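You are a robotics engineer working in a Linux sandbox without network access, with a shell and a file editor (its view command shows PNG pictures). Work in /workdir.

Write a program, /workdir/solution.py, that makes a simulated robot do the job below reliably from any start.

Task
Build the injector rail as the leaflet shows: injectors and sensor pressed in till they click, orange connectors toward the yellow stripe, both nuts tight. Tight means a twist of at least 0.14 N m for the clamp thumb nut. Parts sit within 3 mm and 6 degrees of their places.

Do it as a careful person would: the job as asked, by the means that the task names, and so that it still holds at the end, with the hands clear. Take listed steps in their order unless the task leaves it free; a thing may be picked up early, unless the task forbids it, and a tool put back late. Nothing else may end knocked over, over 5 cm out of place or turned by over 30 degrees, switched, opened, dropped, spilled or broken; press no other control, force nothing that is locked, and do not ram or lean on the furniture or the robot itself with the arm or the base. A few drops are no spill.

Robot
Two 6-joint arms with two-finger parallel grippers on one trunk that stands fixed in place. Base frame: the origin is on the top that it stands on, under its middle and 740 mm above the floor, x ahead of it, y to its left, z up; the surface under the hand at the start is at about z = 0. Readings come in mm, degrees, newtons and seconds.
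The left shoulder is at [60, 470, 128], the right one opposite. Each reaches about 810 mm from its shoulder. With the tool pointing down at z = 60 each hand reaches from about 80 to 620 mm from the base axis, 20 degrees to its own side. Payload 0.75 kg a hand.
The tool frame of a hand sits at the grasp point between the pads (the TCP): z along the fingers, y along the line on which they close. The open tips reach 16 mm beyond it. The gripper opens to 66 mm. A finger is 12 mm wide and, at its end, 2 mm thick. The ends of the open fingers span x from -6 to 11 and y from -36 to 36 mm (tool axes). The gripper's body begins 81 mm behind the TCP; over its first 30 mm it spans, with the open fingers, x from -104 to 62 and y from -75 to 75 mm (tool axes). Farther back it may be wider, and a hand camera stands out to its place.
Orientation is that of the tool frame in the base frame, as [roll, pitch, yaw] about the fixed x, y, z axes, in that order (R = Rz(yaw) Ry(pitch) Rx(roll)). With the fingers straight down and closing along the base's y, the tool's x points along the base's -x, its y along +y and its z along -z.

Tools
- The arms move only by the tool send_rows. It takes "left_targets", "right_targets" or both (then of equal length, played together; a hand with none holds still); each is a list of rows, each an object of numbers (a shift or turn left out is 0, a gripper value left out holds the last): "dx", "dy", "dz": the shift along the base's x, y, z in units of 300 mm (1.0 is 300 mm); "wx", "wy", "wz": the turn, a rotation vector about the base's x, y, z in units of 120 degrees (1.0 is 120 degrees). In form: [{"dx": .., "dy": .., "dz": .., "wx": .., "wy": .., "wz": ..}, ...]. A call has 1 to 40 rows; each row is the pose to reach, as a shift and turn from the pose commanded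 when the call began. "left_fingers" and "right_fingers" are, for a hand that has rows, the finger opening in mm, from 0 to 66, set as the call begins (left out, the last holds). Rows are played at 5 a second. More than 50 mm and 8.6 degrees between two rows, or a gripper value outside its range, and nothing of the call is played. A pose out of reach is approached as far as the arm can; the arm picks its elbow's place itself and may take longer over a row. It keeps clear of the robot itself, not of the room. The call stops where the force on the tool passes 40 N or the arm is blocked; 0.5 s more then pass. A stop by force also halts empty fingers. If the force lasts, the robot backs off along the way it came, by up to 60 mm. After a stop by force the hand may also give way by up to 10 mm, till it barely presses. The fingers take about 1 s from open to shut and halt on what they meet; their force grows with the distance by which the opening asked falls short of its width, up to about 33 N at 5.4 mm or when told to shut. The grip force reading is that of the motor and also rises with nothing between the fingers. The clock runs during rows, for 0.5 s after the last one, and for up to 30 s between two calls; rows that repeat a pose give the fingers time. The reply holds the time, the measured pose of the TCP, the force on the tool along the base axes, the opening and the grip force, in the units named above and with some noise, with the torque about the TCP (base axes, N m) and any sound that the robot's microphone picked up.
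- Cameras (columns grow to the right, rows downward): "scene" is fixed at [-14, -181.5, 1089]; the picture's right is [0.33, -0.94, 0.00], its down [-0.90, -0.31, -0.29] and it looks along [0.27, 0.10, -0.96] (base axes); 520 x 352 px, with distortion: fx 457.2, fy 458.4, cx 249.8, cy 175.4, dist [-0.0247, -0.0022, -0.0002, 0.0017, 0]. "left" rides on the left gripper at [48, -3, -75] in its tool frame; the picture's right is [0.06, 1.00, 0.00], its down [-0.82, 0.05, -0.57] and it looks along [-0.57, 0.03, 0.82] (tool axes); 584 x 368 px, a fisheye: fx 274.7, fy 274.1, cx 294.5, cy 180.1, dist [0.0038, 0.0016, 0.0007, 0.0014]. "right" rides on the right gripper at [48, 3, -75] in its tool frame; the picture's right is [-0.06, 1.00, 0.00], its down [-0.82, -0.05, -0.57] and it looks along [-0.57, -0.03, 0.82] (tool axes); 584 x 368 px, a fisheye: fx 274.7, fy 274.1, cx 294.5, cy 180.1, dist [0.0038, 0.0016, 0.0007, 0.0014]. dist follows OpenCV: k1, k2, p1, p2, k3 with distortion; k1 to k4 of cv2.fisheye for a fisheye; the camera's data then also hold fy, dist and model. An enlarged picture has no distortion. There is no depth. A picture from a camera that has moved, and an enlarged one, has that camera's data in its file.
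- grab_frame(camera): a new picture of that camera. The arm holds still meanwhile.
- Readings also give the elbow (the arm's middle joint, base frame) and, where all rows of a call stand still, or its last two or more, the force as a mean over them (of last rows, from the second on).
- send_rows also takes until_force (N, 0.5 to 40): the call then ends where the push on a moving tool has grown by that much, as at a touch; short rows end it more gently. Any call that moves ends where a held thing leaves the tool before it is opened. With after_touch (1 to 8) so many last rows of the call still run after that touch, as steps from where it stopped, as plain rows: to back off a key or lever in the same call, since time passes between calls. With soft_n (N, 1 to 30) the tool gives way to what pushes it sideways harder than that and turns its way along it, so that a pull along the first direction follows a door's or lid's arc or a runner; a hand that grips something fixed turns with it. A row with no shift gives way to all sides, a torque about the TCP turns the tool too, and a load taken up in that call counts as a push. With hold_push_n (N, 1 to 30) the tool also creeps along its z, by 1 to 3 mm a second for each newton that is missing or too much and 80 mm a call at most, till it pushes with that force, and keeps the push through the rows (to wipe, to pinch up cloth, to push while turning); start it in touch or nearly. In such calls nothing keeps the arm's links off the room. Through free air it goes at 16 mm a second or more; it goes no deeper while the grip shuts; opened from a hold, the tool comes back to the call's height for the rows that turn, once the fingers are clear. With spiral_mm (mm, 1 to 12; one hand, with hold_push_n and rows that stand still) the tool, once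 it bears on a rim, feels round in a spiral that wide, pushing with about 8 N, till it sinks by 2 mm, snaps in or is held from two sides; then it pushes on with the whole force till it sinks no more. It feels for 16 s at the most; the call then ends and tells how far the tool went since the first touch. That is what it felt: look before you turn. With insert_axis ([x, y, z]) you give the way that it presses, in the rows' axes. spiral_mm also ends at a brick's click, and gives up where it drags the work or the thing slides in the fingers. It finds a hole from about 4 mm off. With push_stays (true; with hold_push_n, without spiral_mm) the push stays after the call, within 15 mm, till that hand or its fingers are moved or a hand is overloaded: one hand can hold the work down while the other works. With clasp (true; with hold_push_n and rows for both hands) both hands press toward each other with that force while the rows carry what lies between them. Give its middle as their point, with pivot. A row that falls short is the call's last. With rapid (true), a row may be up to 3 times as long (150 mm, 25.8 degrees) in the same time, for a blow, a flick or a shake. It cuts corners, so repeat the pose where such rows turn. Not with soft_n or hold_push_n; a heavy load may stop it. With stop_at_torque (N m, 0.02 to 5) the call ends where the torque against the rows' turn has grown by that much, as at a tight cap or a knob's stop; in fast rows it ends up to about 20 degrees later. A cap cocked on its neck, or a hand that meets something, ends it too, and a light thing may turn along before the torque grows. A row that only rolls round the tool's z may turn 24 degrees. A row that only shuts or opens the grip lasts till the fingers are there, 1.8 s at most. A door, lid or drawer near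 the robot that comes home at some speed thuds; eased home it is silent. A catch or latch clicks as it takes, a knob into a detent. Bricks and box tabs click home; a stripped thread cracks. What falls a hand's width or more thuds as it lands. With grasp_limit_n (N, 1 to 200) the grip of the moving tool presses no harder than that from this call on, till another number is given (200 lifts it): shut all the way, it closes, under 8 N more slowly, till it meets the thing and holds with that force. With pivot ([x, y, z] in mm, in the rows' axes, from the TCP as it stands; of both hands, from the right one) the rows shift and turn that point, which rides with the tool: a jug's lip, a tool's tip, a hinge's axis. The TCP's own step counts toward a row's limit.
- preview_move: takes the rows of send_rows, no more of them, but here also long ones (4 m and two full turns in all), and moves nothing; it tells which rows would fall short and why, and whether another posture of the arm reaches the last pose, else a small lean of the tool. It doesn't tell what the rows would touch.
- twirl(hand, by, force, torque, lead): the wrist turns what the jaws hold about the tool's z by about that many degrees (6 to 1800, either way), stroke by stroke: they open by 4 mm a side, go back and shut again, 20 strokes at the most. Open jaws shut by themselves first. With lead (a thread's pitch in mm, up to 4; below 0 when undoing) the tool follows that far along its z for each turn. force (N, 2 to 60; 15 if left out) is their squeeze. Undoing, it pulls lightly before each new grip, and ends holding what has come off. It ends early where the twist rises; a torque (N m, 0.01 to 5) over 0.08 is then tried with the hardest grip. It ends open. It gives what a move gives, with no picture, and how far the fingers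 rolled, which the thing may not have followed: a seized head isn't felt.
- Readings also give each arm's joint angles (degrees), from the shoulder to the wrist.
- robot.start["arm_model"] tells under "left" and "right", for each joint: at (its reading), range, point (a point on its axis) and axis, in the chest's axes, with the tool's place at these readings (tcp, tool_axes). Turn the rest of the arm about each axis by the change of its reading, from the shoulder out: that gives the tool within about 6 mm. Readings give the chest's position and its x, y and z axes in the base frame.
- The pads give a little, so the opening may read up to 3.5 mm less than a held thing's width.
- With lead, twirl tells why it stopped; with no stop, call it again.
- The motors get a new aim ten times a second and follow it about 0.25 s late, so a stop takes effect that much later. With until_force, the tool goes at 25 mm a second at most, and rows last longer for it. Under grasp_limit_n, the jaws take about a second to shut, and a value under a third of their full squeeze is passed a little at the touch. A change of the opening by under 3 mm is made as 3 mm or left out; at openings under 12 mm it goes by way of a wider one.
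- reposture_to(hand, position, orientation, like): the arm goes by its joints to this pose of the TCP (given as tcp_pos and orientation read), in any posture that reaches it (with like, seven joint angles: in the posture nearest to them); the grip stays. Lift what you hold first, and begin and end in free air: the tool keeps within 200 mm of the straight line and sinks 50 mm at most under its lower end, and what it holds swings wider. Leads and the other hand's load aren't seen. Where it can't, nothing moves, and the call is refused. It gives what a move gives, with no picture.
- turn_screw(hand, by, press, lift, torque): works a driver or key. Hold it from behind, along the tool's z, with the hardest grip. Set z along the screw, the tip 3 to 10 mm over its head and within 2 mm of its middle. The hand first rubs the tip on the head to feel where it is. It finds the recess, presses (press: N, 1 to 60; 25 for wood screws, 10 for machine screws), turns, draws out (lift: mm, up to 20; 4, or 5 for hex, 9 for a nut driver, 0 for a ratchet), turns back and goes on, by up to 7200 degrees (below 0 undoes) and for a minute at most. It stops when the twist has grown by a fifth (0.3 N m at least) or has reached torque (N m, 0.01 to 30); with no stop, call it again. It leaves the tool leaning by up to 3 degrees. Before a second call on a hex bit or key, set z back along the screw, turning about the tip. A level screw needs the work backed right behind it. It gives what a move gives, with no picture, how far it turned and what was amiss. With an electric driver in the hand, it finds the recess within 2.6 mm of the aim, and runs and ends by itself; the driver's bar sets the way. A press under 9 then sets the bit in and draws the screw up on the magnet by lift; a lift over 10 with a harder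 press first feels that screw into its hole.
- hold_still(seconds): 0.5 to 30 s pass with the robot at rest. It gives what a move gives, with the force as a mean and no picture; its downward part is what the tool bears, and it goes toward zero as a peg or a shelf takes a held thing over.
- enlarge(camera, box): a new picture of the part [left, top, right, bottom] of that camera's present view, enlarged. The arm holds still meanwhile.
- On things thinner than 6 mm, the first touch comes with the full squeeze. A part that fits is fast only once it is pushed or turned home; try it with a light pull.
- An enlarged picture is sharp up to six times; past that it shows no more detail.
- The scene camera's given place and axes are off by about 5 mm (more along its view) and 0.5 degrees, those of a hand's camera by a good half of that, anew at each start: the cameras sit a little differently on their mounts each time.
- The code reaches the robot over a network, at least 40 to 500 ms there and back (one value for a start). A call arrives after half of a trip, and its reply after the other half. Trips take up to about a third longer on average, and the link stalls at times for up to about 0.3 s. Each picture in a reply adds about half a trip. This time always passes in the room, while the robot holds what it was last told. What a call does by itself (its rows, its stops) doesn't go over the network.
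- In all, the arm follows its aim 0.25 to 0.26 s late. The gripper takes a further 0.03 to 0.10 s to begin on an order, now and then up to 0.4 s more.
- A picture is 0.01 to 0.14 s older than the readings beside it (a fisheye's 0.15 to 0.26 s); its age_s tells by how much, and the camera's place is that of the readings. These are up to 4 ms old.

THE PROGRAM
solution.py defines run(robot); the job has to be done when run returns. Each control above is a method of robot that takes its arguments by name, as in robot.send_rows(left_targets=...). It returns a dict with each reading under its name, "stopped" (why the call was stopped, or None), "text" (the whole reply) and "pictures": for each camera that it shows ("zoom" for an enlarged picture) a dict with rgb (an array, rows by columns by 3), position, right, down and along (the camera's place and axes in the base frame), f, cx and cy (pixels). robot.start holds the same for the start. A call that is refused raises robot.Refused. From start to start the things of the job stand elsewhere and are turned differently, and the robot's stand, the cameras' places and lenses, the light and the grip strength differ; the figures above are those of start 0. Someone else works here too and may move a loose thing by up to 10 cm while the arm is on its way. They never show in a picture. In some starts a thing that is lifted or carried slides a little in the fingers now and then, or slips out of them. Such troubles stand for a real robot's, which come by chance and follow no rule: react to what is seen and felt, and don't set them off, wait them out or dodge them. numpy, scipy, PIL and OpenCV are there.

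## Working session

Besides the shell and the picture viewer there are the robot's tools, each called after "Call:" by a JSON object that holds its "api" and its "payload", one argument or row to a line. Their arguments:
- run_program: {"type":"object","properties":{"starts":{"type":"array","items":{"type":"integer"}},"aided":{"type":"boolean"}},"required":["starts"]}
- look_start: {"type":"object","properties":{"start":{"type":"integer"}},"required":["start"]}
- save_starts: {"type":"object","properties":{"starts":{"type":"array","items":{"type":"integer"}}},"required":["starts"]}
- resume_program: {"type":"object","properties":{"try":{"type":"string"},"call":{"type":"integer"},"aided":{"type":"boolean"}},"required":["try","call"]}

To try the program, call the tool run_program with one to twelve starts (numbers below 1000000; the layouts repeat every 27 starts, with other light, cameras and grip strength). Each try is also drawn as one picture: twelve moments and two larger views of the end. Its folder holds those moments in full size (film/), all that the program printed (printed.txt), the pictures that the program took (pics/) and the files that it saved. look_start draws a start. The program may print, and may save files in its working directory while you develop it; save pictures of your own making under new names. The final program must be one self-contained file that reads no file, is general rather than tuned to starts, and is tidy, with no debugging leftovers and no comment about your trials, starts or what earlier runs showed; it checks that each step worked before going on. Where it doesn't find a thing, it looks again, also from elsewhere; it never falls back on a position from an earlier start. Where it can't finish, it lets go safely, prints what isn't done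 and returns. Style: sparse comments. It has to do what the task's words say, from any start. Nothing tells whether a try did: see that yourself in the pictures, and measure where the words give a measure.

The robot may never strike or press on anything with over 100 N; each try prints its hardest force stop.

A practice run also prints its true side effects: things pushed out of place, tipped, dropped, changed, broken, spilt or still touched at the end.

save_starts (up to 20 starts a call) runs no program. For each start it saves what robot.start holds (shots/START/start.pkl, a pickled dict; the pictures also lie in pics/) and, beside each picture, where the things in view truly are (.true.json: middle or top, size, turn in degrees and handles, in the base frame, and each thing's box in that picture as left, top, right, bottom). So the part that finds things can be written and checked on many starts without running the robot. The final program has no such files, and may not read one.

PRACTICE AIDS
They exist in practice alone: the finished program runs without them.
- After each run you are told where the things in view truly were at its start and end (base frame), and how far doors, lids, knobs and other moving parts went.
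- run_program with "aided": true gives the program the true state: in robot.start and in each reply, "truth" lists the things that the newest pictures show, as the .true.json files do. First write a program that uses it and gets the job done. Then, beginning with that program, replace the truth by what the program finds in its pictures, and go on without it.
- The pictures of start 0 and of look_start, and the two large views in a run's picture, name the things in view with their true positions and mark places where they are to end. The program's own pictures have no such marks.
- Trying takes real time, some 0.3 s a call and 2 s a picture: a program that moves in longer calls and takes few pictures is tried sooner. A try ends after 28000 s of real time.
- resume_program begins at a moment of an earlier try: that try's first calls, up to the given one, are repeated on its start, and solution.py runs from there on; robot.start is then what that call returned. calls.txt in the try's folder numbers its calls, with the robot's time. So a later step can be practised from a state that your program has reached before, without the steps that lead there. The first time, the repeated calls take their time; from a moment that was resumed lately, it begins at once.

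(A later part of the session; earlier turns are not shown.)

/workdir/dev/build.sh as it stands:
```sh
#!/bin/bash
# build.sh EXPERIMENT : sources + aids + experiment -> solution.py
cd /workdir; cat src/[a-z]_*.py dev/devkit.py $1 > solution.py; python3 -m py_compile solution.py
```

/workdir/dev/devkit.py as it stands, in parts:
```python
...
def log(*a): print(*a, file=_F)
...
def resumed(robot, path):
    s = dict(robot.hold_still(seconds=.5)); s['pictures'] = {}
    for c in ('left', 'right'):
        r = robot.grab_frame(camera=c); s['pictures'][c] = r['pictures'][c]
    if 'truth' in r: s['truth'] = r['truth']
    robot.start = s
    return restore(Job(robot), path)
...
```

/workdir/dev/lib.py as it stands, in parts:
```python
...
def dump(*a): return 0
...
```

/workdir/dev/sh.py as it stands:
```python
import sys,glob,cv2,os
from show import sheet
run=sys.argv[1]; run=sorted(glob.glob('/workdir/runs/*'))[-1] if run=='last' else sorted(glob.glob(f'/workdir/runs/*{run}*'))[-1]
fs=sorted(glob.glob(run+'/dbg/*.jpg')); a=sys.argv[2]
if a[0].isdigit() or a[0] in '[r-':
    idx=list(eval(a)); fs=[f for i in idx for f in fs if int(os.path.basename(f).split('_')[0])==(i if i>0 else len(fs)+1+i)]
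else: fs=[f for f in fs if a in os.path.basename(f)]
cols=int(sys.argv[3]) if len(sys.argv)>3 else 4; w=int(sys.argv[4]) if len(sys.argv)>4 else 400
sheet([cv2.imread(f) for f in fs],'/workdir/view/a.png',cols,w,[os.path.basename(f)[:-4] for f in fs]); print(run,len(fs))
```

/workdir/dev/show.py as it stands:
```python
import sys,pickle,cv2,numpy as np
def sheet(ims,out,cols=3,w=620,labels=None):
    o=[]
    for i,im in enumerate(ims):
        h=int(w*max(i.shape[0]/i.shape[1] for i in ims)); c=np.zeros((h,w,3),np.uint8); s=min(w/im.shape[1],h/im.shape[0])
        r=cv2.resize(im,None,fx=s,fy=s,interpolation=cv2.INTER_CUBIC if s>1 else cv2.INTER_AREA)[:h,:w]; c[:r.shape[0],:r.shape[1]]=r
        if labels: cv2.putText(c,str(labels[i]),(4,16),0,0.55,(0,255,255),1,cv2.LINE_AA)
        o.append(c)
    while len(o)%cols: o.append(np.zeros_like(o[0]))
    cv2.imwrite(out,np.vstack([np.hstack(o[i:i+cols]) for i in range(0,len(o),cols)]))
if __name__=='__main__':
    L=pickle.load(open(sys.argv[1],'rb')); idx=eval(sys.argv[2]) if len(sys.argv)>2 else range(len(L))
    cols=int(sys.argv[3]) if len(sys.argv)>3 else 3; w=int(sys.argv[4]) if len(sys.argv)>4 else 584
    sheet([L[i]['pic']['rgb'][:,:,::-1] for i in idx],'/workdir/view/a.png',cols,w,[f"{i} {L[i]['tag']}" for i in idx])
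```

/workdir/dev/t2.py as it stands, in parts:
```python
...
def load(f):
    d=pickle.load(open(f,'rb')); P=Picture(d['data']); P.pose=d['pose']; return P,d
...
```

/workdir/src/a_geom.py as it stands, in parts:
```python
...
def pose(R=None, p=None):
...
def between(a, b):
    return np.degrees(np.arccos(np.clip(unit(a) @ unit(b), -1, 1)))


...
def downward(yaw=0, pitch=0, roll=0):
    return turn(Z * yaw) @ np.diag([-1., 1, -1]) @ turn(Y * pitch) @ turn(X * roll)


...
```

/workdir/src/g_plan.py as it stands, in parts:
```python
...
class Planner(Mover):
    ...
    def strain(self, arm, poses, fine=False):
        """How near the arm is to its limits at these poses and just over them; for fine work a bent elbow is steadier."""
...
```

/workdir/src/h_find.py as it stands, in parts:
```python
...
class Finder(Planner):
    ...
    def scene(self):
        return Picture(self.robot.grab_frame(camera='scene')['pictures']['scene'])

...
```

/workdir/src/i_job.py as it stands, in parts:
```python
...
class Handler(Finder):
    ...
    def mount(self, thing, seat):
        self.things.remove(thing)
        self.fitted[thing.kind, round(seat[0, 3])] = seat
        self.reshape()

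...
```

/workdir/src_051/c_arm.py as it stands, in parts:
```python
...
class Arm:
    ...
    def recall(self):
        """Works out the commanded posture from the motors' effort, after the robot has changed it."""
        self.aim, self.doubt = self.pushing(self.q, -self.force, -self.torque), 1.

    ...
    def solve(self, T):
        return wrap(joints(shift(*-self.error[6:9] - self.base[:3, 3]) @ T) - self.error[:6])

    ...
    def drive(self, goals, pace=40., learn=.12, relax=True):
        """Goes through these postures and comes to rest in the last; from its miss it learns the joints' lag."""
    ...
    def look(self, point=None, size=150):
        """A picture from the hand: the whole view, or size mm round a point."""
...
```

```bash
cd /workdir/runs; sed -n 280,335p 052_start10/out.txt | cut -c1-220; echo ......; sed -n 715,760p 052_start12/out.txt | cut -c1-220
```

```text
     firm 0.90 slid 0.67 [ 0.8   0.17 -2.13 -0.01  0.5  -0.02]
  #134 hold 0.90 50 [-0.04  0.19  0.31  0.01 -0.01  0.01] brass 1.0 black 0.9
  t564 laid [-0.82  0.88  0.94 -0.04  0.02  0.07] F [-6.4  9.6 -1.4] open 7.6 18.6 
plan injector direct right 1.0 [170.     0.     9.78] [  58.75   49.97   61.73   37.38   93.17 -129.17] [-0.71 -0.   -0.71] -> [ 257.86 -279.24   40.47] [ 34.01  17.19  99.96  14.86 103.8   16.98] [-0.69 -0.16 -0.71]
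  #135 injector 0.91 201 [ 2.65  0.9   0.03  0.88  0.24 -0.21] brass 1.0 black 0.8 orange 1.0
     flat 0.83 propped 0.85 [-0.05  0.01  0.04  0.02  0.31  0.01]
  #136 injector 0.83 221 [ 0.09  0.12  0.   -0.53  0.07  0.04] brass 1.0 black 0.8 orange 0.8
  t588 at [-0.07 -0.57  0.47  0.16 -0.01 -0.17] F [-0.3 -1.6 -0.5] open 26.9 0.0 
  t591 gripped [ 0.03 -0.47  0.66  0.23 -0.   -0.14] F [-1.4 -0.9  0.7] open 7.4 26.4 
     firm 0.75 slid 0.66 [ 0.31 -0.08 -1.74  0.01  0.3   0.01]
  #137 hold 0.75 50 [-0.26  0.04  0.48  0.    0.01 -0.01] brass 0.9 black 0.5 orange 1.0
  #138 rail 0.81 246 [-0.1   0.46  0.16  0.15  0.11  0.03] lit 1.0 brass 0.8 yellow 1.0 orange 0.8 red 1.0 green 0.0 lit green 0.5 black 0.8
     firm 0.84 slid 0.61 [-0.81 -0.1   0.56  0.01  2.24  0.01]
  #139 hold 0.84 50 [-0.02 -0.06  0.07 -0.01 -0.01 -0.  ] brass 0.8 black 0.8 orange 1.0
  #140 rail 0.87 308 [-0.16 -0.01  0.68  0.12  0.12 -0.06] lit 1.0 brass 0.9 yellow 1.0 orange 0.7 red 1.0 green 0.9 lit green 0.4 black 0.8
  t603 align [-0.94 -1.28  9.55 -0.82  0.53  0.03] F [-0.8 -1.3 -1.8] open 7.4 27.2 
  #141 rail 0.76 307 [-0.08  0.18  0.57  0.16  0.07 -0.01] lit 0.0 brass 0.9 yellow 1.0 orange 0.6 red 1.0 green 0.6 lit green 0.3 black 0.8
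  t605 align [ 0.13  0.24 -0.43 -0.2   0.12  0.06] F [ 3.2  2.2 -0.9] open 7.4 26.6 
  t608 lower -0.9  F [ 0.   0.2 -1.2] open 7.4 26.4 
  t608 dipped [-1.51 -0.64 -6.91 -0.8   1.08  0.01] F [ 0.   0.2 -1.2] open 7.4 26.4 
  t610 down [ -0.53   0.21 -23.58  -0.21   0.12   0.23] F [ 2.4  1.7 -1.5] open 7.4 26.4 
STOOD ([261.0, -282.0, 55.0], 5.0, 0)
  #142 rail 0.58 441 [ 0.33  0.33  0.22 -0.15 -0.1   0.  ] brass 0.9 orange 0.6 yellow 0.7 red 0.9 green 0.1 lit green 0.2 black 0.5
  #143 set injector 0.74 210 [-0.38 -0.07 -0.71  0.33 -0.04 -0.41] brass 1.0 black 0.7 orange 0.6
   stands [20.28 -0.25 13.63] [0.   0.01 1.  ] -0.41208547382598265
  t627 gripped [ 0.25 -0.15  0.38 -0.11 -0.17  0.  ] F [ 1.1 -0.2  1.1] open 7.6 33.0 
  #144 rail 0.62 474 [ 0.3   0.38  0.51  0.25 -0.19  0.04] brass 0.6 orange 0.2 yellow 1.0 red 0.9 green 0.2 lit green 0.3 black 0.7
  #145 set injector 0.42 136 [  3.46   0.42  -0.59  -0.17  -0.49 -20.91] brass 0.8 black 0.5 orange 0.1
TROUBLE Missing('the injector is not where it was put')
  #146 whole rail 0.77 412 [ 0.5   0.33 -1.53  0.2   0.63  0.03] lit 1.0 brass 0.6 yellow 1.0 orange 0.9 red 1.0 green 0.3 lit green 0.2 black 0.8
  #147 set seal 0.04 58 [0.01 0.06 0.   0.   0.   0.  ] lit green 0.1 green 0.0
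  #148 set seal 0.95 57 [-0.77 -0.85 -0.   -0.01 -0.   -0.  ] lit green 0.9 green 1.0
===== seal 1
  #149 rail 0.65 414 [-0.4   0.43  0.94  0.24 -0.15  0.06] lit 0.5 brass 0.7 yellow 1.0 orange 0.2 red 0.9 green 0.7 lit green 0.3 black 0.6
  #150 set seal 0.28 208 [-0.07 -1.52  2.03 32.46 -0.6   0.6 ] lit green 0.7 green 0.0
TROUBLE Missing('the seal is not where it was put')
  #151 whole rail 0.77 401 [ 0.01 -0.22 -1.81  0.21  0.76  0.12] lit 0.6 brass 0.6 yellow 1.0 orange 0.9 red 0.9 green 0.5 lit green 0.4 black 0.8
  #152 set seal 0.12 57 [ 0.17 -0.05 -0.   -0.   -0.    0.  ] lit green 0.1 green 0.2
===== seal 1
TROUBLE Trouble('no seal is to be seen')
  #179 whole rail 0.81 409 [-0.2   0.73 -0.47  0.23  0.21  0.02] lit 0.7 brass 0.5 yellow 1.0 orange 0.8 red 1.0 green 0.6 lit green 0.4 black 1.0
===== seal 1
TROUBLE Trouble('no seal is to be seen')
  #202 whole rail 0.79 409 [-0.02 -0.04 -0.52  0.18  0.2   0.04] lit 0.7 brass 0.5 yellow 1.0 orange 0.8 red 1.0 green 0.5 lit green 0.4 black 0.9
===== seal 1
TROUBLE Trouble('no seal is to be seen')
  #225 whole rail 0.81 409 [ 0.02 -0.09 -0.48  0.15  0.17  0.06] lit 0.7 brass 0.6 yellow 1.0 orange 0.8 red 1.0 green 0.5 lit green 0.5 black 0.9
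===== seal 1
TROUBLE Trouble('no seal is to be seen')
  #248 whole rail 0.83 411 [ 0.15 -0.05 -0.51  0.15  0.08 -0.02] lit 0.7 brass 0.7 yellow 1.0 orange 0.8 red 1.0 green 0.6 lit green 0.5 black 0.9
===== seal 1
TROUBLE Trouble('no seal is to be seen')
  #271 whole rail 0.82 411 [-0.07  0.22 -0.25  0.2   0.1  -0.03] lit 0.7 brass 0.6 yellow 1.0 orange 0.8 red 1.0 green 0.5 lit green 0.3 black 1.0
===== seal 1
TROUBLE Trouble('no seal is to be seen')
  #294 whole rail 0.81 411 [ 0.04 -0.38 -0.5   0.09  0.14  0.09] lit 0.7 brass 0.7 yellow 1.0 orange 0.7 red 1.0 green 0.6 lit green 0.4 black 0.9
......
  #297 injector 0.90 182 [-4.38  1.16 -1.75 -0.84  0.66 -0.31] brass 1.0 black 0.8 orange 0.9
     flat 0.46 propped 0.84 [ 3.52  0.61 -1.9  -0.6   0.84  1.18]
  #298 injector 0.84 196 [-1.06  0.19  0.08  0.12  0.21  0.32] brass 1.0 black 0.7 orange 0.9
  t1755 at [-0.82 -0.07  0.14  0.04 -0.01  0.17] F [-0.1 -1.3 -1.1] open 26.5 0.0 hardest press of base, trunk or arm so far: 115 N | stops so far: 6
  t1758 gripped [-0.62 -0.47  0.13 -0.17  0.09  0.16] F [ 0.9 -3.8  0.6] open 7.6 18.1 hardest press of base, trunk or arm so far: 115 N | stops so far: 6
     firm 0.43 slid 0.84 [-1.02  0.    2.61  0.    0.68 -0.01]
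  #299 hold 0.84 52 [ 2.55 -0.01 -1.17 -0.01  0.68 -0.  ] brass 0.9 black 1.0 orange 0.5
  #300 rail 0.76 167 [ 0.08 -0.69  0.25 -0.06  0.09  0.2 ] yellow 1.0 lit green 0.4 orange 0.4 red 1.0 lit 1.0 green 0.6
     firm 0.81 slid 0.93 [-0.54  0.05  1.18  0.01 -0.15  0.01]
  #301 hold 0.93 50 [ 0.24 -0.37 -1.22  0.12  0.09  0.  ] brass 1.0 black 0.9 orange 1.0
  #302 rail 0.78 237 [-0.57 -0.31  0.52 -0.05  0.2  -0.07] yellow 1.0 lit green 0.6 orange 0.2 red 1.0 lit 1.0 green 0.5
  t1777 align [ 0.18  0.5   8.22  0.55 -0.05  0.04] F [-0.1 -1.5  0.3] open 7.6 18.1 hardest press of base, trunk or arm so far: 115 N | stops so far: 6
  #303 rail 0.77 247 [0.27 0.31 0.36 0.03 0.23 0.  ] yellow 1.0 lit green 0.6 orange 0.2 red 1.0 lit 1.0 green 0.5
  t1781 align [-0.47  0.   -0.81  0.02  0.46  0.5 ] F [ 0.2  2.9 -1.1] open 7.6 17.7 hardest press of base, trunk or arm so far: 115 N | stops so far: 6
  t1785 lower -0.4  F [ 0.  -0.2 -1.7] open 7.8 18.3 hardest press of base, trunk or arm so far: 115 N | stops so far: 6
  t1785 dipped [ 0.41  0.28 -6.38  0.39  0.29  0.73] F [ 0.  -0.2 -1.7] open 7.8 18.3 hardest press of base, trunk or arm so far: 115 N | stops so far: 6
  t1788 down [  0.03   0.25 -23.57   0.18  -0.05  -0.03] F [ 0.9 -0.3 -0.9] open 7.8 18.5 hardest press of base, trunk or arm so far: 115 N | stops so far: 6
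STOOD ([155.0, -74.0, 55.0], 117.0, 0)
  #304 rail 0.65 400 [ 0.32  0.22 -0.05  0.1  -0.46 -0.02] black 0.5 yellow 0.8 lit green 0.4 orange 0.7 red 0.8 brass 0.9 green 0.2
  #305 set injector 0.73 210 [-0.13 -0.82 -0.77 -0.34  0.45 -2.67] brass 0.9 black 0.8 orange 0.4
   stands [-19.12  -0.71  13.61] [-0.01  0.01  1.  ] 27.330347019803984
  t1840 gripped [-0.26  0.97  0.47  0.7  -1.25 -0.26] F [0.6 2.9 0.9] open 7.6 33.5 hardest press of base, trunk or arm so far: 115 N | stops so far: 6
  #306 rail 0.70 479 [-0.1   0.85  0.14 -0.02  0.26 -0.06] black 0.6 yellow 1.0 lit green 0.4 orange 0.6 red 0.9 brass 0.9 green 0.3
  #307 set injector 0.45 133 [ -0.45   2.39  -1.28   0.77  -1.38 -21.28] brass 0.7 black 0.8 orange 0.0
TROUBLE Missing('the injector is not where it was put')
  #308 whole rail 0.72 378 [-0.31  0.73 -0.46 -0.62 -0.16  0.03] black 0.4 yellow 1.0 lit green 0.4 orange 0.8 red 0.8 brass 1.0 lit 1.0 green 0.4
  #309 set seal 0.06 53 [ 0.04 -0.05 -0.    0.    0.    0.  ] green 0.0 lit green 0.1
  #310 set seal 1.00 59 [ 0.69  0.46 -0.04  0.01 -0.    0.  ] green 1.0 lit green 1.0
  #311 set seal 0.90 59 [ 0.71 -0.52 -0.01  0.01  0.   -0.  ] green 0.9 lit green 0.8
===== seal 1
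  #312 rail 0.64 385 [ 0.1   0.17  0.07 -0.1   0.17 -0.1 ] black 0.4 yellow 1.0 lit green 0.6 orange 0.5 red 0.9 lit 0.0 green 0.5
  #313 set seal 0.12 212 [ 1.98 -0.05  2.27  3.5  33.33  0.64] green 0.0 lit green 0.3
TROUBLE Missing('the seal is not where it was put')
  #314 whole rail 0.79 366 [-0.4   0.25 -0.42 -0.71 -0.14  0.14] black 0.5 yellow 1.0 lit green 0.6 orange 0.9 red 0.9 brass 0.9 lit 0.8 green 0.5
  #315 set seal 0.04 53 [ 0.13 -0.22 -0.05 -0.   -0.   -0.  ] green 0.0 lit green 0.1
===== seal 1
TROUBLE Trouble('no seal is to be seen')
  #342 whole rail 0.77 366 [-0.02 -0.1  -0.55 -0.71 -0.06  0.03] black 0.5 yellow 1.0 lit green 0.5 orange 0.7 red 1.0 brass 0.9 lit 0.8 green 0.6
===== seal 1
TROUBLE Trouble('no seal is to be seen')
  #365 whole rail 0.73 367 [ 0.15  0.34 -0.57 -0.73 -0.18  0.13] black 0.5 yellow 1.0 lit green 0.5 orange 0.8 red 0.8 brass 0.9 lit 0.7 green 0.6
===== seal 1
TROUBLE Trouble('no seal is to be seen')
  #388 whole rail 0.73 368 [-0.18 -0.04 -0.48 -0.85 -0.16  0.07] black 0.5 yellow 1.0 lit green 0.4 orange 0.9 red 0.8 brass 1.0 lit 0.8 green 0.5
===== seal 1
TROUBLE Trouble('no seal is to be seen')
```

```bash
cd /workdir/dev; python3 sh.py 052_start10 "[143,144,145,146]" 4 420; cp ../view/a.png ../view/b.png; python3 sh.py 052_start12 "[305,306,307,308]" 4 420; cd ../runs; sed -n 200,250p 052_start12/out.txt | cut -c1-260
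```

```text
/workdir/runs/052_start10 4
/workdir/runs/052_start12 4
TROUBLE Stopped('the left arm was stopped: stopped in row 13 (left hand): the held thing left the tool; the commanded pose is now the measured one')
  #101 whole rail 0.80 342 [-0.4  -0.66 -3.   -1.19  0.13  0.19] yellow 1.0 lit green 0.5 red 0.9 lit 1.0 green 0.6
  #102 set injector 0.14 177 [  -6.69   -5.12    0.04    0.1     0.02 -143.47] brass 0.0 black 0.2 orange 0.3
  #103 set injector 0.21 211 [-0.89  4.31  0.06  0.    0.05 57.7 ] brass 0.1 black 0.2 orange 0.3
  #104 set injector 0.22 212 [-0.83  5.63  0.04  0.33 -0.36 57.43] brass 0.0 black 0.4 orange 0.2
  #105 set injector 0.19 233 [ -0.96  -4.71   0.01  -0.28   0.18 -57.38] brass 0.1 black 0.2 orange 0.3
  #106 set seal 0.98 46 [ 0.72 -0.41 -0.06 -0.02 -0.01  0.  ] green 1.0 lit green 1.0
  #107 set seal 0.94 53 [ 0.83 -0.04 -0.04 -0.   -0.02  0.  ] green 1.0 lit green 0.9
  #108 set seal 0.98 57 [ 0.8   0.7  -0.03  0.01 -0.01  0.  ] green 1.0 lit green 1.0
  #109 set seal 0.98 57 [ 0.57 -0.07 -0.03  0.   -0.01 -0.  ] green 1.0 lit green 1.0
===== injector 4
     flat 0.22 propped 0.22 [ 0.15  0.2  -0.13  0.6   0.26 -1.32]
  #111 injector 0.22 215 [ 0.93  2.47  0.    0.02  0.01 -1.19] brass 0.3 black 0.2 orange 0.3
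     flat 0.23 propped 0.26 [ 0.27 -0.28  0.29  2.61  0.84  2.08]
  #113 injector 0.23 107 [ 3.91  1.43  0.01  0.   -0.    0.14] brass 0.2 black 0.3 orange 0.2
  STOP stopped in row 6 (left hand): the arm was blocked (upper arm on something outside); the commanded pose is now the measured one [-1.6  0.3 -6.6] [0.04, -0.07, 0.07]
TROUBLE Stopped('the left arm was stopped: stopped in row 6 (left hand): the arm was blocked (upper arm on something outside); the commanded pose is now the measured one')
  #114 whole rail 0.80 341 [-0.33  0.1  -2.82 -1.08  0.12  0.1 ] yellow 1.0 lit green 0.5 red 0.9 lit 1.0 green 0.6
  #115 set seal 1.00 47 [ 0.76 -0.46 -0.06 -0.02 -0.03  0.  ] green 1.0 lit green 1.0
  #116 set seal 0.96 53 [ 0.71 -0.18 -0.04 -0.01 -0.01  0.  ] green 1.0 lit green 0.9
  #117 set seal 0.93 59 [ 0.68  0.5  -0.03  0.01 -0.    0.  ] green 1.0 lit green 0.8
  #118 set seal 0.96 58 [ 0.4  -0.14 -0.02  0.   -0.   -0.  ] green 1.0 lit green 0.9
===== injector 4
plan injector direct left 2.1 [274.18 306.67  10.32] [ -62.5   -17.35  163.74   81.23   27.38 -119.41] [ 0.6  -0.16 -0.79] -> [149.96 -37.03  40.54] [-61.49  36.76  69.88 -51.3   86.17 -69.7 ] [-0.74 -0.27 -0.62]
     flat 0.35 propped 0.96 [ 5.29 -0.44 -3.7   1.6   0.09  1.67]
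  #119 injector 0.96 179 [-1.26 -0.86 -2.02  2.98 -0.17  0.03] brass 1.0 black 0.9 orange 1.0
     flat 0.78 propped 0.96 [ 1.15 -0.17 -0.66 -0.06 -0.21  0.13]
  #120 injector 0.96 198 [ 0.07 -0.66 -0.05  0.3  -0.14  0.17] brass 1.0 black 0.9 orange 1.0
  t580 at [-0.75  0.14  0.4   0.12 -0.01  0.  ] F [ 2.1  2.7 -1.8] open 26.7 0.1 hardest press of base, trunk or arm so far: 115 N | stops so far: 1
  t583 gripped [-0.14 -0.76  1.18  0.03 -0.29 -0.1 ] F [ 2.6 -0.7  0.1] open 7.6 23.5 hardest press of base, trunk or arm so far: 115 N | stops so far: 1
     firm 0.74 slid 1.00 [-1.04  0.1   2.12 -0.   -0.12 -0.01]
  #121 hold 1.00 45 [ 2.09 -0.4  -1.04 -0.03 -0.12  0.  ] brass 1.0 black 1.0
  STOP stopped in row 6 (left hand): the arm was blocked (upper arm on something outside); the commanded pose is now the measured one [0.8 2.3 0.7] [0.2, 0.07, 0.18]
TROUBLE Stopped('the left arm was stopped: stopped in row 6 (left hand): the arm was blocked (upper arm on something outside); the commanded pose is now the measured one')
  t596 laid [-0.05  0.04 -0.49 -0.04  0.05 -0.22] F [-0.5 -0.2 -2.2] open 7.6 23.2 hardest press of base, trunk or arm so far: 115 N | stops so far: 2
  STOP stopped in row 6 (left hand): the arm was blocked (upper arm on something outside); the commanded pose is now the measured one [0.4 1.4 0.9] [0.17, 0.06, 0.24]
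TROUBLE Stopped('the left arm was stopped: stopped in row 6 (left hand): the arm was blocked (upper arm on something outside); the commanded pose is now the measured one')
  STOP stopped in row 4 (left hand): the arm was blocked (upper arm on something outside); the commanded pose is now the measured one [-0.5 -3.4  3.4] [0.15, 0.07, 0.15]
TROUBLE Stopped('the left arm was stopped: stopped in row 4 (left hand): the arm was blocked (upper arm on something outside); the commanded pose is now the measured one')
  STOP stopped in row 5 (left hand): the arm was blocked (upper arm on something outside); the commanded pose is now the measured one [ 2.5 -1.6  3. ] [0.17, 0.04, 0.18]
TROUBLE Stopped('the left arm was stopped: stopped in row 5 (left hand): the arm was blocked (upper arm on something outside); the commanded pose is now the measured one')
  STOP stopped in row 5 (left hand): the arm was blocked (upper arm on something outside); the commanded pose is now the measured one [ 0.8 -3.2  1.1] [0.05, 0.05, 0.06]
TROUBLE Stopped('the left arm was stopped: stopped in row 5 (left hand): the arm was blocked (upper arm on something outside); the commanded pose is now the measured one')
  #122 whole rail 0.81 340 [-0.41  0.15 -3.14 -1.18  0.18  0.1 ] yellow 1.0 lit green 0.5 red 1.0 lit 1.0 green 0.6
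  #123 set injector 0.16 190 [-0.84  3.01 -0.14 -0.    0.04 57.94] brass 0.0 black 0.2 orange 0.3
  #124 set injector 0.22 197 [  -5.57   -5.87    0.01    0.23   -0.03 -119.66] brass 0.2 black 0.3 orange 0.2
  #125 set injector 0.23 226 [  -4.93    0.48   -0.12   -0.33    0.24 -178.57] brass 0.1 black 0.3 orange 0.2
  #126 set injector 0.20 215 [ -4.12   5.21  -0.03  -0.13  -0.   109.46] brass 0.1 black 0.2 orange 0.2
  #127 set seal 1.00 47 [ 0.75 -0.26 -0.05 -0.01 -0.02  0.  ] green 1.0 lit green 1.0
  #128 set seal 0.94 53 [ 0.77 -0.05 -0.04 -0.01 -0.01  0.  ] green 1.0 lit green 0.9
  #129 set seal 0.98 59 [ 0.67  0.7  -0.04  0.01 -0.    0.  ] green 1.0 lit green 1.0
```

View /workdir/view/b.png

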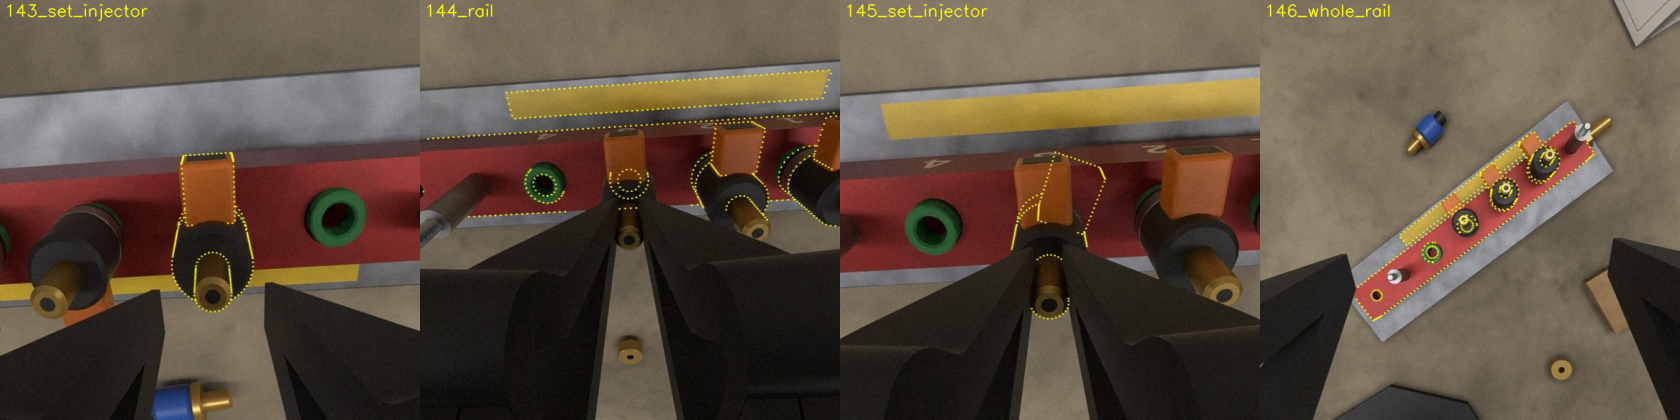

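View /workdir/view/a.png

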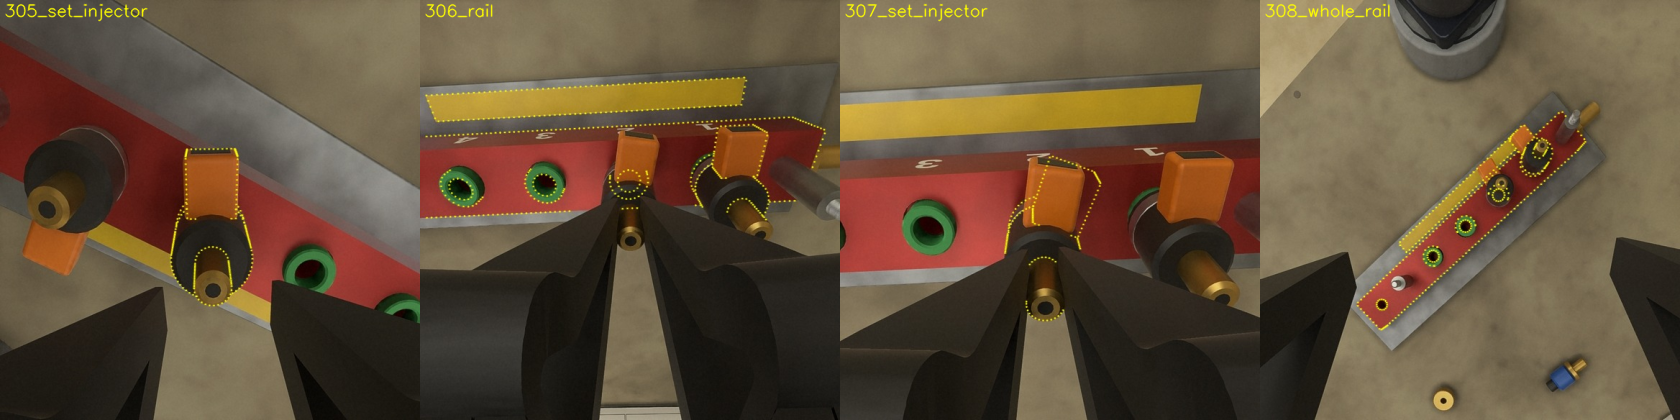

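```bash
cd /workdir/runs/052_start12; ls; ls film; grep -n "blocked" calls.txt | head; grep -n "upper arm" -B3 calls.txt | head -30 | cut -c1-300; grep -l "upper arm\|forearm" ../*/out.txt; grep -h "hardest press" ../*/out.txt | sed 's/.*hardest press/hardest press/' | sort | uniq -c | sort -k1 -n | tail; sed -n 186,200p out.txt | cut -c1-250
```

```text
calls.txt
dbg
film
film.png
out.txt
pics
printed.txt
solution.py
step00.pkl
step01.pkl
step02.pkl
step03.pkl
step04.pkl
step05.pkl
00_0s.png
01_52s.png
02_123s.png
03_204s.png
04_322s.png
05_507s.png
06_782s.png
07_978s.png
08_1215s.png
09_1495s.png
10_1947s.png
11_2364s.png
../052_start12/out.txt
      1 hardest press of base, trunk or arm so far: 115 N | stops so far: 2
      2 hardest press of base, trunk or arm so far: 115 N | stops so far: 1
     37 hardest press of base, trunk or arm so far: 115 N | stops so far: 6
  #94 set seal 1.00 46 [ 0.77 -0.44 -0.06 -0.02 -0.02  0.  ] green 1.0 lit green 1.0
  #95 set seal 0.96 53 [ 0.76 -0.15 -0.04 -0.02  0.    0.  ] green 1.0 lit green 0.9
  #96 set seal 0.98 58 [ 0.8   0.55 -0.04  0.02 -0.01  0.  ] green 1.0 lit green 1.0
  #97 set seal 0.94 58 [ 0.53 -0.12 -0.02  0.01  0.   -0.  ] green 1.0 lit green 0.9
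===== injector 4
plan injector direct left 0.0 [159.86 129.72   9.92] [-103.41   19.52  118.64   47.95   66.47 -135.85] [ 0.71  0.04 -0.71] -> [149.98 -36.79  40.54] [-94.6   17.65  98.12  52.37  48.81  92.75] [ 0.56 -0.43 -0.71]
     flat 0.68 propped 0.96 [ 1.54  0.13 -0.9  -0.41  0.1   0.11]
  #98 injector 0.96 183 [ 0.04 -2.91 -1.18  0.26  0.74 -0.01] brass 1.0 black 0.9 orange 1.0
  #99 injector 0.94 204 [ 0.1  -0.17 -0.2   0.61 -0.34 -0.22] brass 1.0 black 0.9 orange 0.9
  t502 at [-0.46 -0.39 -0.33  0.13 -0.02  0.34] F [-1.3 -3.1 -0.8] open 25.9 0.1 
  t505 gripped [-0.36  0.21 -0.32  0.13  0.08  0.54] F [-0.2  0.   0.4] open 7.6 20.7 
     firm 0.87 slid 0.77 [-0.06  0.19 -1.08 -0.01  0.66 -0.01]
  #100 hold 0.87 51 [ 0.34  0.15  0.43 -0.    0.01  0.  ] brass 1.0 black 0.8
  STOP stopped in row 13 (left hand): the held thing left the tool; the commanded pose is now the measured one [-1.  -1.1  2.2] [0.17, -0.09, 0.13]
TROUBLE Stopped('the left arm was stopped: stopped in row 13 (left hand): the held thing left the tool; the commanded pose is now the measured one')
```

```bash
cd /workdir/runs/052_start12; head -3 calls.txt | cut -c1-300; awk '{print}' calls.txt | grep -n " 5[3-9][0-9]\.[0-9]" | cut -c1-200 | head -70; cat printed.txt | tail -30 | cut -c1-300; python3 - <<'E'
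import json,glob
for f in glob.glob('/workdir/shots/12/pics/*scene*.true.json'):
    d=json.load(open(f))
    for t in (d if isinstance(d,list) else d.get('things',d)): print({k:t[k] for k in t if k in('name','centre','yaw','size')})
E
```

```text
1 3.5 s send_rows
2 7.0 s send_rows
3 7.3 s grab_frame
267:267 530.3 s enlarge
268:268 531.1 s enlarge
269:269 531.5 s enlarge
270:270 532.0 s enlarge
271:271 532.4 s enlarge
272:272 536.6 s send_rows
273:273 540.2 s send_rows
274:274 542.2 s send_rows
275:275 542.4 s grab_frame
276:276 543.0 s enlarge
277:277 545.7 s send_rows
278:278 546.0 s grab_frame
279:279 546.6 s enlarge
280:280 548.9 s send_rows
281:281 550.0 s send_rows
282:282 551.4 s send_rows
283:283 553.0 s send_rows
284:284 557.1 s send_rows
285:285 560.9 s send_rows
286:286 561.2 s enlarge
287:287 561.9 s enlarge
288:288 562.3 s enlarge
289:289 562.8 s enlarge
290:290 563.2 s enlarge
291:291 565.5 s send_rows
292:292 569.4 s send_rows
293:293 573.8 s send_rows
294:294 574.1 s enlarge
295:295 576.2 s send_rows
296:296 576.5 s enlarge
297:297 578.9 s send_rows
298:298 580.5 s send_rows
299:299 583.2 s send_rows
300:300 585.3 s send_rows
301:301 585.5 s enlarge
302:302 587.9 s send_rows
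303:303 589.1 s send_rows
304:304 591.1 s send_rows
305:305 593.5 s send_rows
306:306 595.7 s send_rows
307:307 597.0 s send_rows
308:308 598.6 s send_rows
{'name': 'injector rail body', 'centre': [148.0, -110.0, 45.0], 'size': [301.0, 80.0, 90.0], 'yaw': -91.0}
{'name': 'injector seal', 'centre': [266.0, 7.0, 6.0], 'size': [18.0, 18.0, 11.0], 'yaw': -166.0}
{'name': 'injector seal', 'centre': [374.0, -41.0, 6.0], 'size': [18.0, 18.0, 11.0], 'yaw': -61.0}
{'name': 'injector seal', 'centre': [274.0, -62.0, 6.0], 'size': [18.0, 18.0, 11.0], 'yaw': -105.0}
{'name': 'injector seal', 'centre': [494.0, 100.0, 6.0], 'size': [18.0, 18.0, 11.0], 'yaw': 131.0}
{'name': 'clamp bar', 'centre': [231.0, -596.0, 4.0], 'size': [212.0, 22.0, 8.0], 'yaw': -96.0}
{'name': 'gas injector', 'centre': [160.0, 128.0, 10.0], 'size': [22.0, 36.0, 78.0], 'yaw': -87.0}
{'name': 'gas injector', 'centre': [369.0, 96.0, 10.0], 'size': [22.0, 36.0, 78.0], 'yaw': 180.0}
{'name': 'gas injector', 'centre': [493.0, 238.0, 10.0], 'size': [22.0, 36.0, 78.0], 'yaw': 65.0}
{'name': 'gas injector', 'centre': [275.0, 305.0, 10.0], 'size': [22.0, 36.0, 78.0], 'yaw': -105.0}
{'name': 'clamp thumb nut', 'centre': [292.0, -439.0, 8.0], 'size': [22.0, 22.0, 16.0], 'yaw': 43.0}
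{'name': 'clamp thumb nut', 'centre': [259.0, -254.0, 8.0], 'size': [22.0, 22.0, 16.0], 'yaw': 146.0}
{'name': 'pressure sensor', 'centre': [326.0, -142.0, 11.0], 'size': [21.0, 21.0, 46.0], 'yaw': -94.0}
{'name': 'injector block', 'centre': [315.0, 150.0, 16.0], 'size': [200.0, 70.0, 32.0], 'yaw': -90.0}
{'name': 'leaflet', 'centre': [526.0, -198.0, 133.0], 'size': [420.0, 193.0, 265.0], 'yaw': -93.0}
{'name': 'sensor block', 'centre': [360.0, -460.0, 10.0], 'size': [60.0, 60.0, 20.0], 'yaw': -90.0}
```

View /workdir/runs/052_start12/film.png

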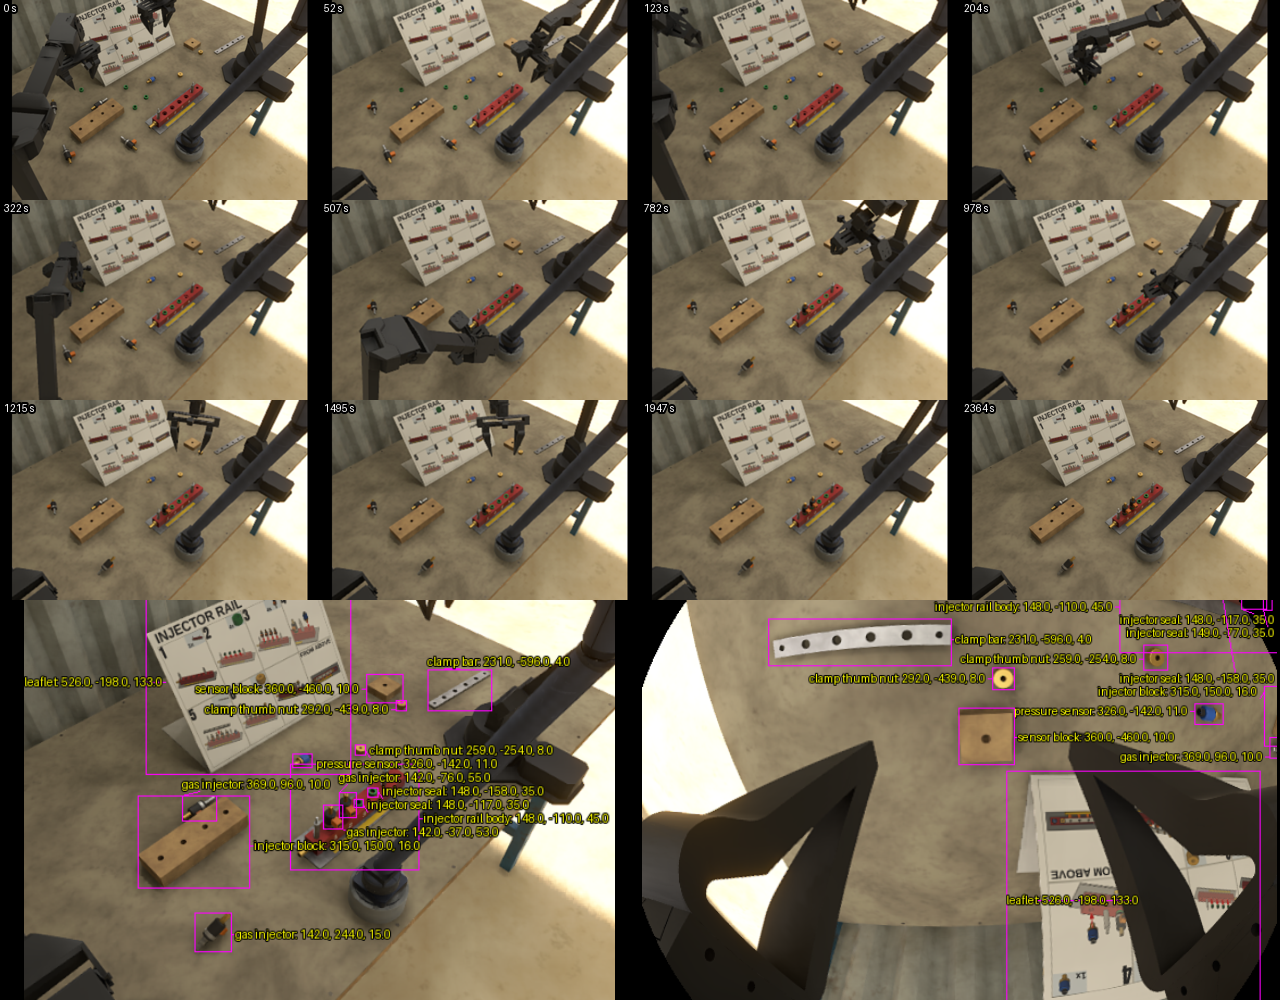

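```bash
cd /workdir; cat > dev/x11.py <<'E'
def run(robot):
    s = robot.start
    log({k: v for k, v in s.items() if k not in ('pictures', 'truth', 'arm_model')})
    J = resumed(robot, '/workdir/runs/052_start12/step04.pkl')
    L, R = J.arms
    dump('scene', J.scene())
    R.recall(); L.recall()
    e = np.array(s['left_elbow'])
    for yaw in (0,):
        best = None
        for yaw, pitch, roll in itertools.product(range(0, 360, 10), range(-120, 121, 10), range(-60, 61, 20)):
            T = pose(downward(yaw, pitch, roll), (230, -150, 400))
            cam = T @ R.mount()
            c = between(cam[:3, 2], e - cam[:3, 3]) + R.strain(R, T)
            if best is None or c < best[0]: best = c, T
        log(best)
        R.drive([R.solve(best[1])])
        dump('side', R.look())
        dump('zoom', R.look(e, 900))
    dump('left', L.look())
E
dev/build.sh dev/x11.py
```

```text
(no output)
```

Call:
{"api": "resume_program", "payload": {
  "try": "052_start12",
  "call": 280
}}

```text
start 12: the program crashed; ended at 551 s after 4 calls; force stops 0; side effects: none; picture: runs/053_start12/film.png
truly, at the start (base frame, mm): injector rail body middle [148.0, -110.0, 45.0], turned -91.0 degrees; injector seal middle [266.0, 7.0, 6.0], turned -166.0 degrees; injector seal middle [374.0, -41.0, 6.0], turned -61.0 degrees; injector seal middle [274.0, -62.0, 6.0], turned -105.0 degrees; injector seal middle [494.0, 100.0, 6.0], turned 131.0 degrees; clamp bar middle [231.0, -596.0, 4.0], turned -96.0 degrees; gas injector middle [160.0, 128.0, 10.0], turned -87.0 degrees; gas injector middle [369.0, 96.0, 10.0], turned 180.0 degrees; gas injector middle [493.0, 238.0, 10.0], turned 65.0 degrees; gas injector middle [275.0, 305.0, 10.0],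 turned -105.0 degrees; clamp thumb nut middle [292.0, -439.0, 8.0], turned 43.0 degrees; clamp thumb nut middle [259.0, -254.0, 8.0], turned 146.0 degrees; pressure sensor middle [326.0, -142.0, 11.0], turned -94.0 degrees; injector block middle [315.0, 150.0, 16.0], turned -90.0 degrees; leaflet middle [526.0, -198.0, 133.0], turned -93.0 degrees; sensor block middle [360.0, -460.0, 10.0], turned -90.0 degrees
truly, at the end (base frame, mm): injector rail body middle [148.0, -110.0, 45.0], turned -91.0 degrees; injector seal middle [148.0, -117.0, 35.0], turned 117.0 degrees; injector seal middle [149.0, -77.0, 35.0], turned 97.0 degrees; injector seal middle [150.0, -38.0, 35.0], turned -85.0 degrees; injector seal middle [147.0, -158.0, 35.0], turned -83.0 degrees; clamp bar middle [231.0, -596.0, 4.0], turned -96.0 degrees; gas injector middle [142.0, 244.0, 15.0], turned -5.0 degrees; gas injector middle [369.0, 96.0, 10.0], turned 180.0 degrees; gas injector middle [493.0, 238.0, 10.0], turned 65.0 degrees; gas injector middle [275.0, 305.0, 10.0], turned -105.0 degrees; clamp thumb nut middle [292.0, -439.0, 8.0], turned 43.0 degrees; clamp thumb nut middle [259.0, -254.0, 8.0], turned 146.0 degrees; pressure sensor middle [326.0, -142.0, 11.0], turned -94.0 degrees; sensor block middle [360.0, -460.0, 10.0], turned -90.0 degrees; injector block middle [315.0, 150.0, 16.0], turned -90.0 degrees; leaflet middle [526.0, -198.0, 133.0], turned -93.0 degrees
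Traceback (most recent call last):
  File "solution.py", line 1888, in run
    c = between(cam[:3, 2], e - cam[:3, 3]) + R.strain(R, T)
                                              ^^^^^^^^
AttributeError: 'Arm' object has no attribute 'strain'
```

```bash
cd /workdir; sed -i 's/R.strain(R, T)/J.strain(R, T)/' dev/x11.py; dev/build.sh dev/x11.py; cat runs/053_start12/out.txt | cut -c1-1500
```

```text
{'stopped': 'stopped in row 6 (left hand): the arm was blocked (upper arm on something outside); the commanded pose is now the measured one', 'text': "time_s: 548.9\nleft_tcp_pos: [138.6, 323.9, 319.6]\nleft_orientation: [178.3, -17.6, -100.1]\nleft_force: [-1.4, 0.1, -6.5]\nleft_ft_torque: [0.03, -0.05, 0.07]\nleft_opening: 65.6\nleft_finger_force: 0.0\nleft_joint angles: [42.7, -40.1, 0.0, 107.8, 16.2, 103.6, 127.4]\nleft_elbow: [-49.1, 570.0, 395.9]\nright_tcp_pos: [268.8, -472.5, 256.8]\nright_orientation: [-178.4, -0.7, -178.9]\nright_force: [1.5, 0.0, -0.2]\nright_ft_torque: [0.01, -0.02, 0.02]\nright_opening: 65.9\nright_finger_force: 0.1\nright_joint angles: [0.8, -27.7, 0.0, 111.0, -1.6, 97.4, -0.6]\nright_elbow: [-27.0, -471.1, 421.0]\nleft joints allow a turn about the tool's z of: [300.0, -40.0]\nthe left upper arm leant on something, up to 119 N\nchest position: [0.0, 0.1, 128.2]\nchest axes: [[1.0, 0.0001, 0.0], [-0.0001, 1.0, 0.0], [0.0, 0.0, 1.0]]\nhardest press of base, trunk or arm so far: 115 N\nstops so far: 1\nstopped in row 6 (left hand): the arm was blocked (upper arm on something outside); the commanded pose is now the measured one", 'time_s': 548.9, 'left_tcp_pos': [138.6, 323.9, 319.6], 'left_orientation': [178.3, -17.6, -100.1], 'left_force': [-1.4, 0.1, -6.5], 'left_ft_torque': [0.03, -0.05, 0.07], 'left_opening': 65.6, 'left_finger_force': 0.0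, 'left_joint angles': [42.7, -40.1, 0.0, 107.8, 16.2, 103.6, 127.4], 'left_elbow': [-49.1, 570.0, 395.9],
```

Call:
{"api": "resume_program", "payload": {
  "try": "052_start12",
  "call": 280
}}

```text
start 12: the program ran to its end; ended at 558 s after 8 calls; force stops 0; side effects: none; picture: runs/054_start12/film.png
truly, at the start (base frame, mm): injector rail body middle [148.0, -110.0, 45.0], turned -91.0 degrees; injector seal middle [266.0, 7.0, 6.0], turned -166.0 degrees; injector seal middle [374.0, -41.0, 6.0], turned -61.0 degrees; injector seal middle [274.0, -62.0, 6.0], turned -105.0 degrees; injector seal middle [494.0, 100.0, 6.0], turned 131.0 degrees; clamp bar middle [231.0, -596.0, 4.0], turned -96.0 degrees; gas injector middle [160.0, 128.0, 10.0], turned -87.0 degrees; gas injector middle [369.0, 96.0, 10.0], turned 180.0 degrees; gas injector middle [493.0, 238.0, 10.0], turned 65.0 degrees; gas injector middle [275.0, 305.0, 10.0], turned -105.0 degrees; clamp thumb nut middle [292.0, -439.0, 8.0], turned 43.0 degrees; clamp thumb nut middle [259.0, -254.0, 8.0], turned 146.0 degrees; pressure sensor middle [326.0, -142.0, 11.0], turned -94.0 degrees; injector block middle [315.0, 150.0, 16.0], turned -90.0 degrees; leaflet middle [526.0, -198.0, 133.0], turned -93.0 degrees; sensor block middle [360.0, -460.0, 10.0], turned -90.0 degrees
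truly, at the end (base frame, mm): injector rail body middle [148.0, -110.0, 45.0], turned -91.0 degrees; injector seal middle [148.0, -117.0, 35.0], turned 117.0 degrees; injector seal middle [149.0, -77.0, 35.0], turned 97.0 degrees; injector seal middle [150.0, -38.0, 35.0], turned -85.0 degrees; injector seal middle [147.0, -158.0, 35.0], turned -83.0 degrees; clamp bar middle [231.0, -596.0, 4.0], turned -96.0 degrees; gas injector middle [142.0, 244.0, 15.0], turned -5.0 degrees; gas injector middle [369.0, 96.0, 10.0], turned 180.0 degrees; gas injector middle [493.0, 238.0, 10.0], turned 65.0 degrees; gas injector middle [275.0, 305.0, 10.0], turned -105.0 degrees; clamp thumb nut middle [292.0, -439.0, 8.0], turned 43.0 degrees; clamp thumb nut middle [259.0, -254.0, 8.0], turned 146.0 degrees; pressure sensor middle [326.0, -142.0, 11.0], turned -94.0 degrees; injector block middle [315.0, 150.0, 16.0], turned -90.0 degrees; leaflet middle [526.0, -198.0, 133.0], turned -93.0 degrees
```

```bash
cd /workdir/dev; python3 sh.py 054_start12 "[1,2,3,4]" 2 800; cat ../runs/054_start12/out.txt | tail -8 | cut -c1-200
```

```text
/workdir/runs/054_start12 4
{'stopped': 'stopped in row 6 (left hand): the arm was blocked (upper arm on something outside); the commanded pose is now the measured one', 'text': "time_s: 548.9\nleft_tcp_pos: [138.6, 323.9, 319.6
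(np.float64(1.9152334035457457), array([[  -0.11,   -0.84,   -0.53,  230.  ],
       [  -0.63,   -0.35,    0.69, -150.  ],
       [  -0.77,    0.41,   -0.49,  400.  ],
       [   0.  ,    0.  ,    0.  ,    1.  ]]))
```

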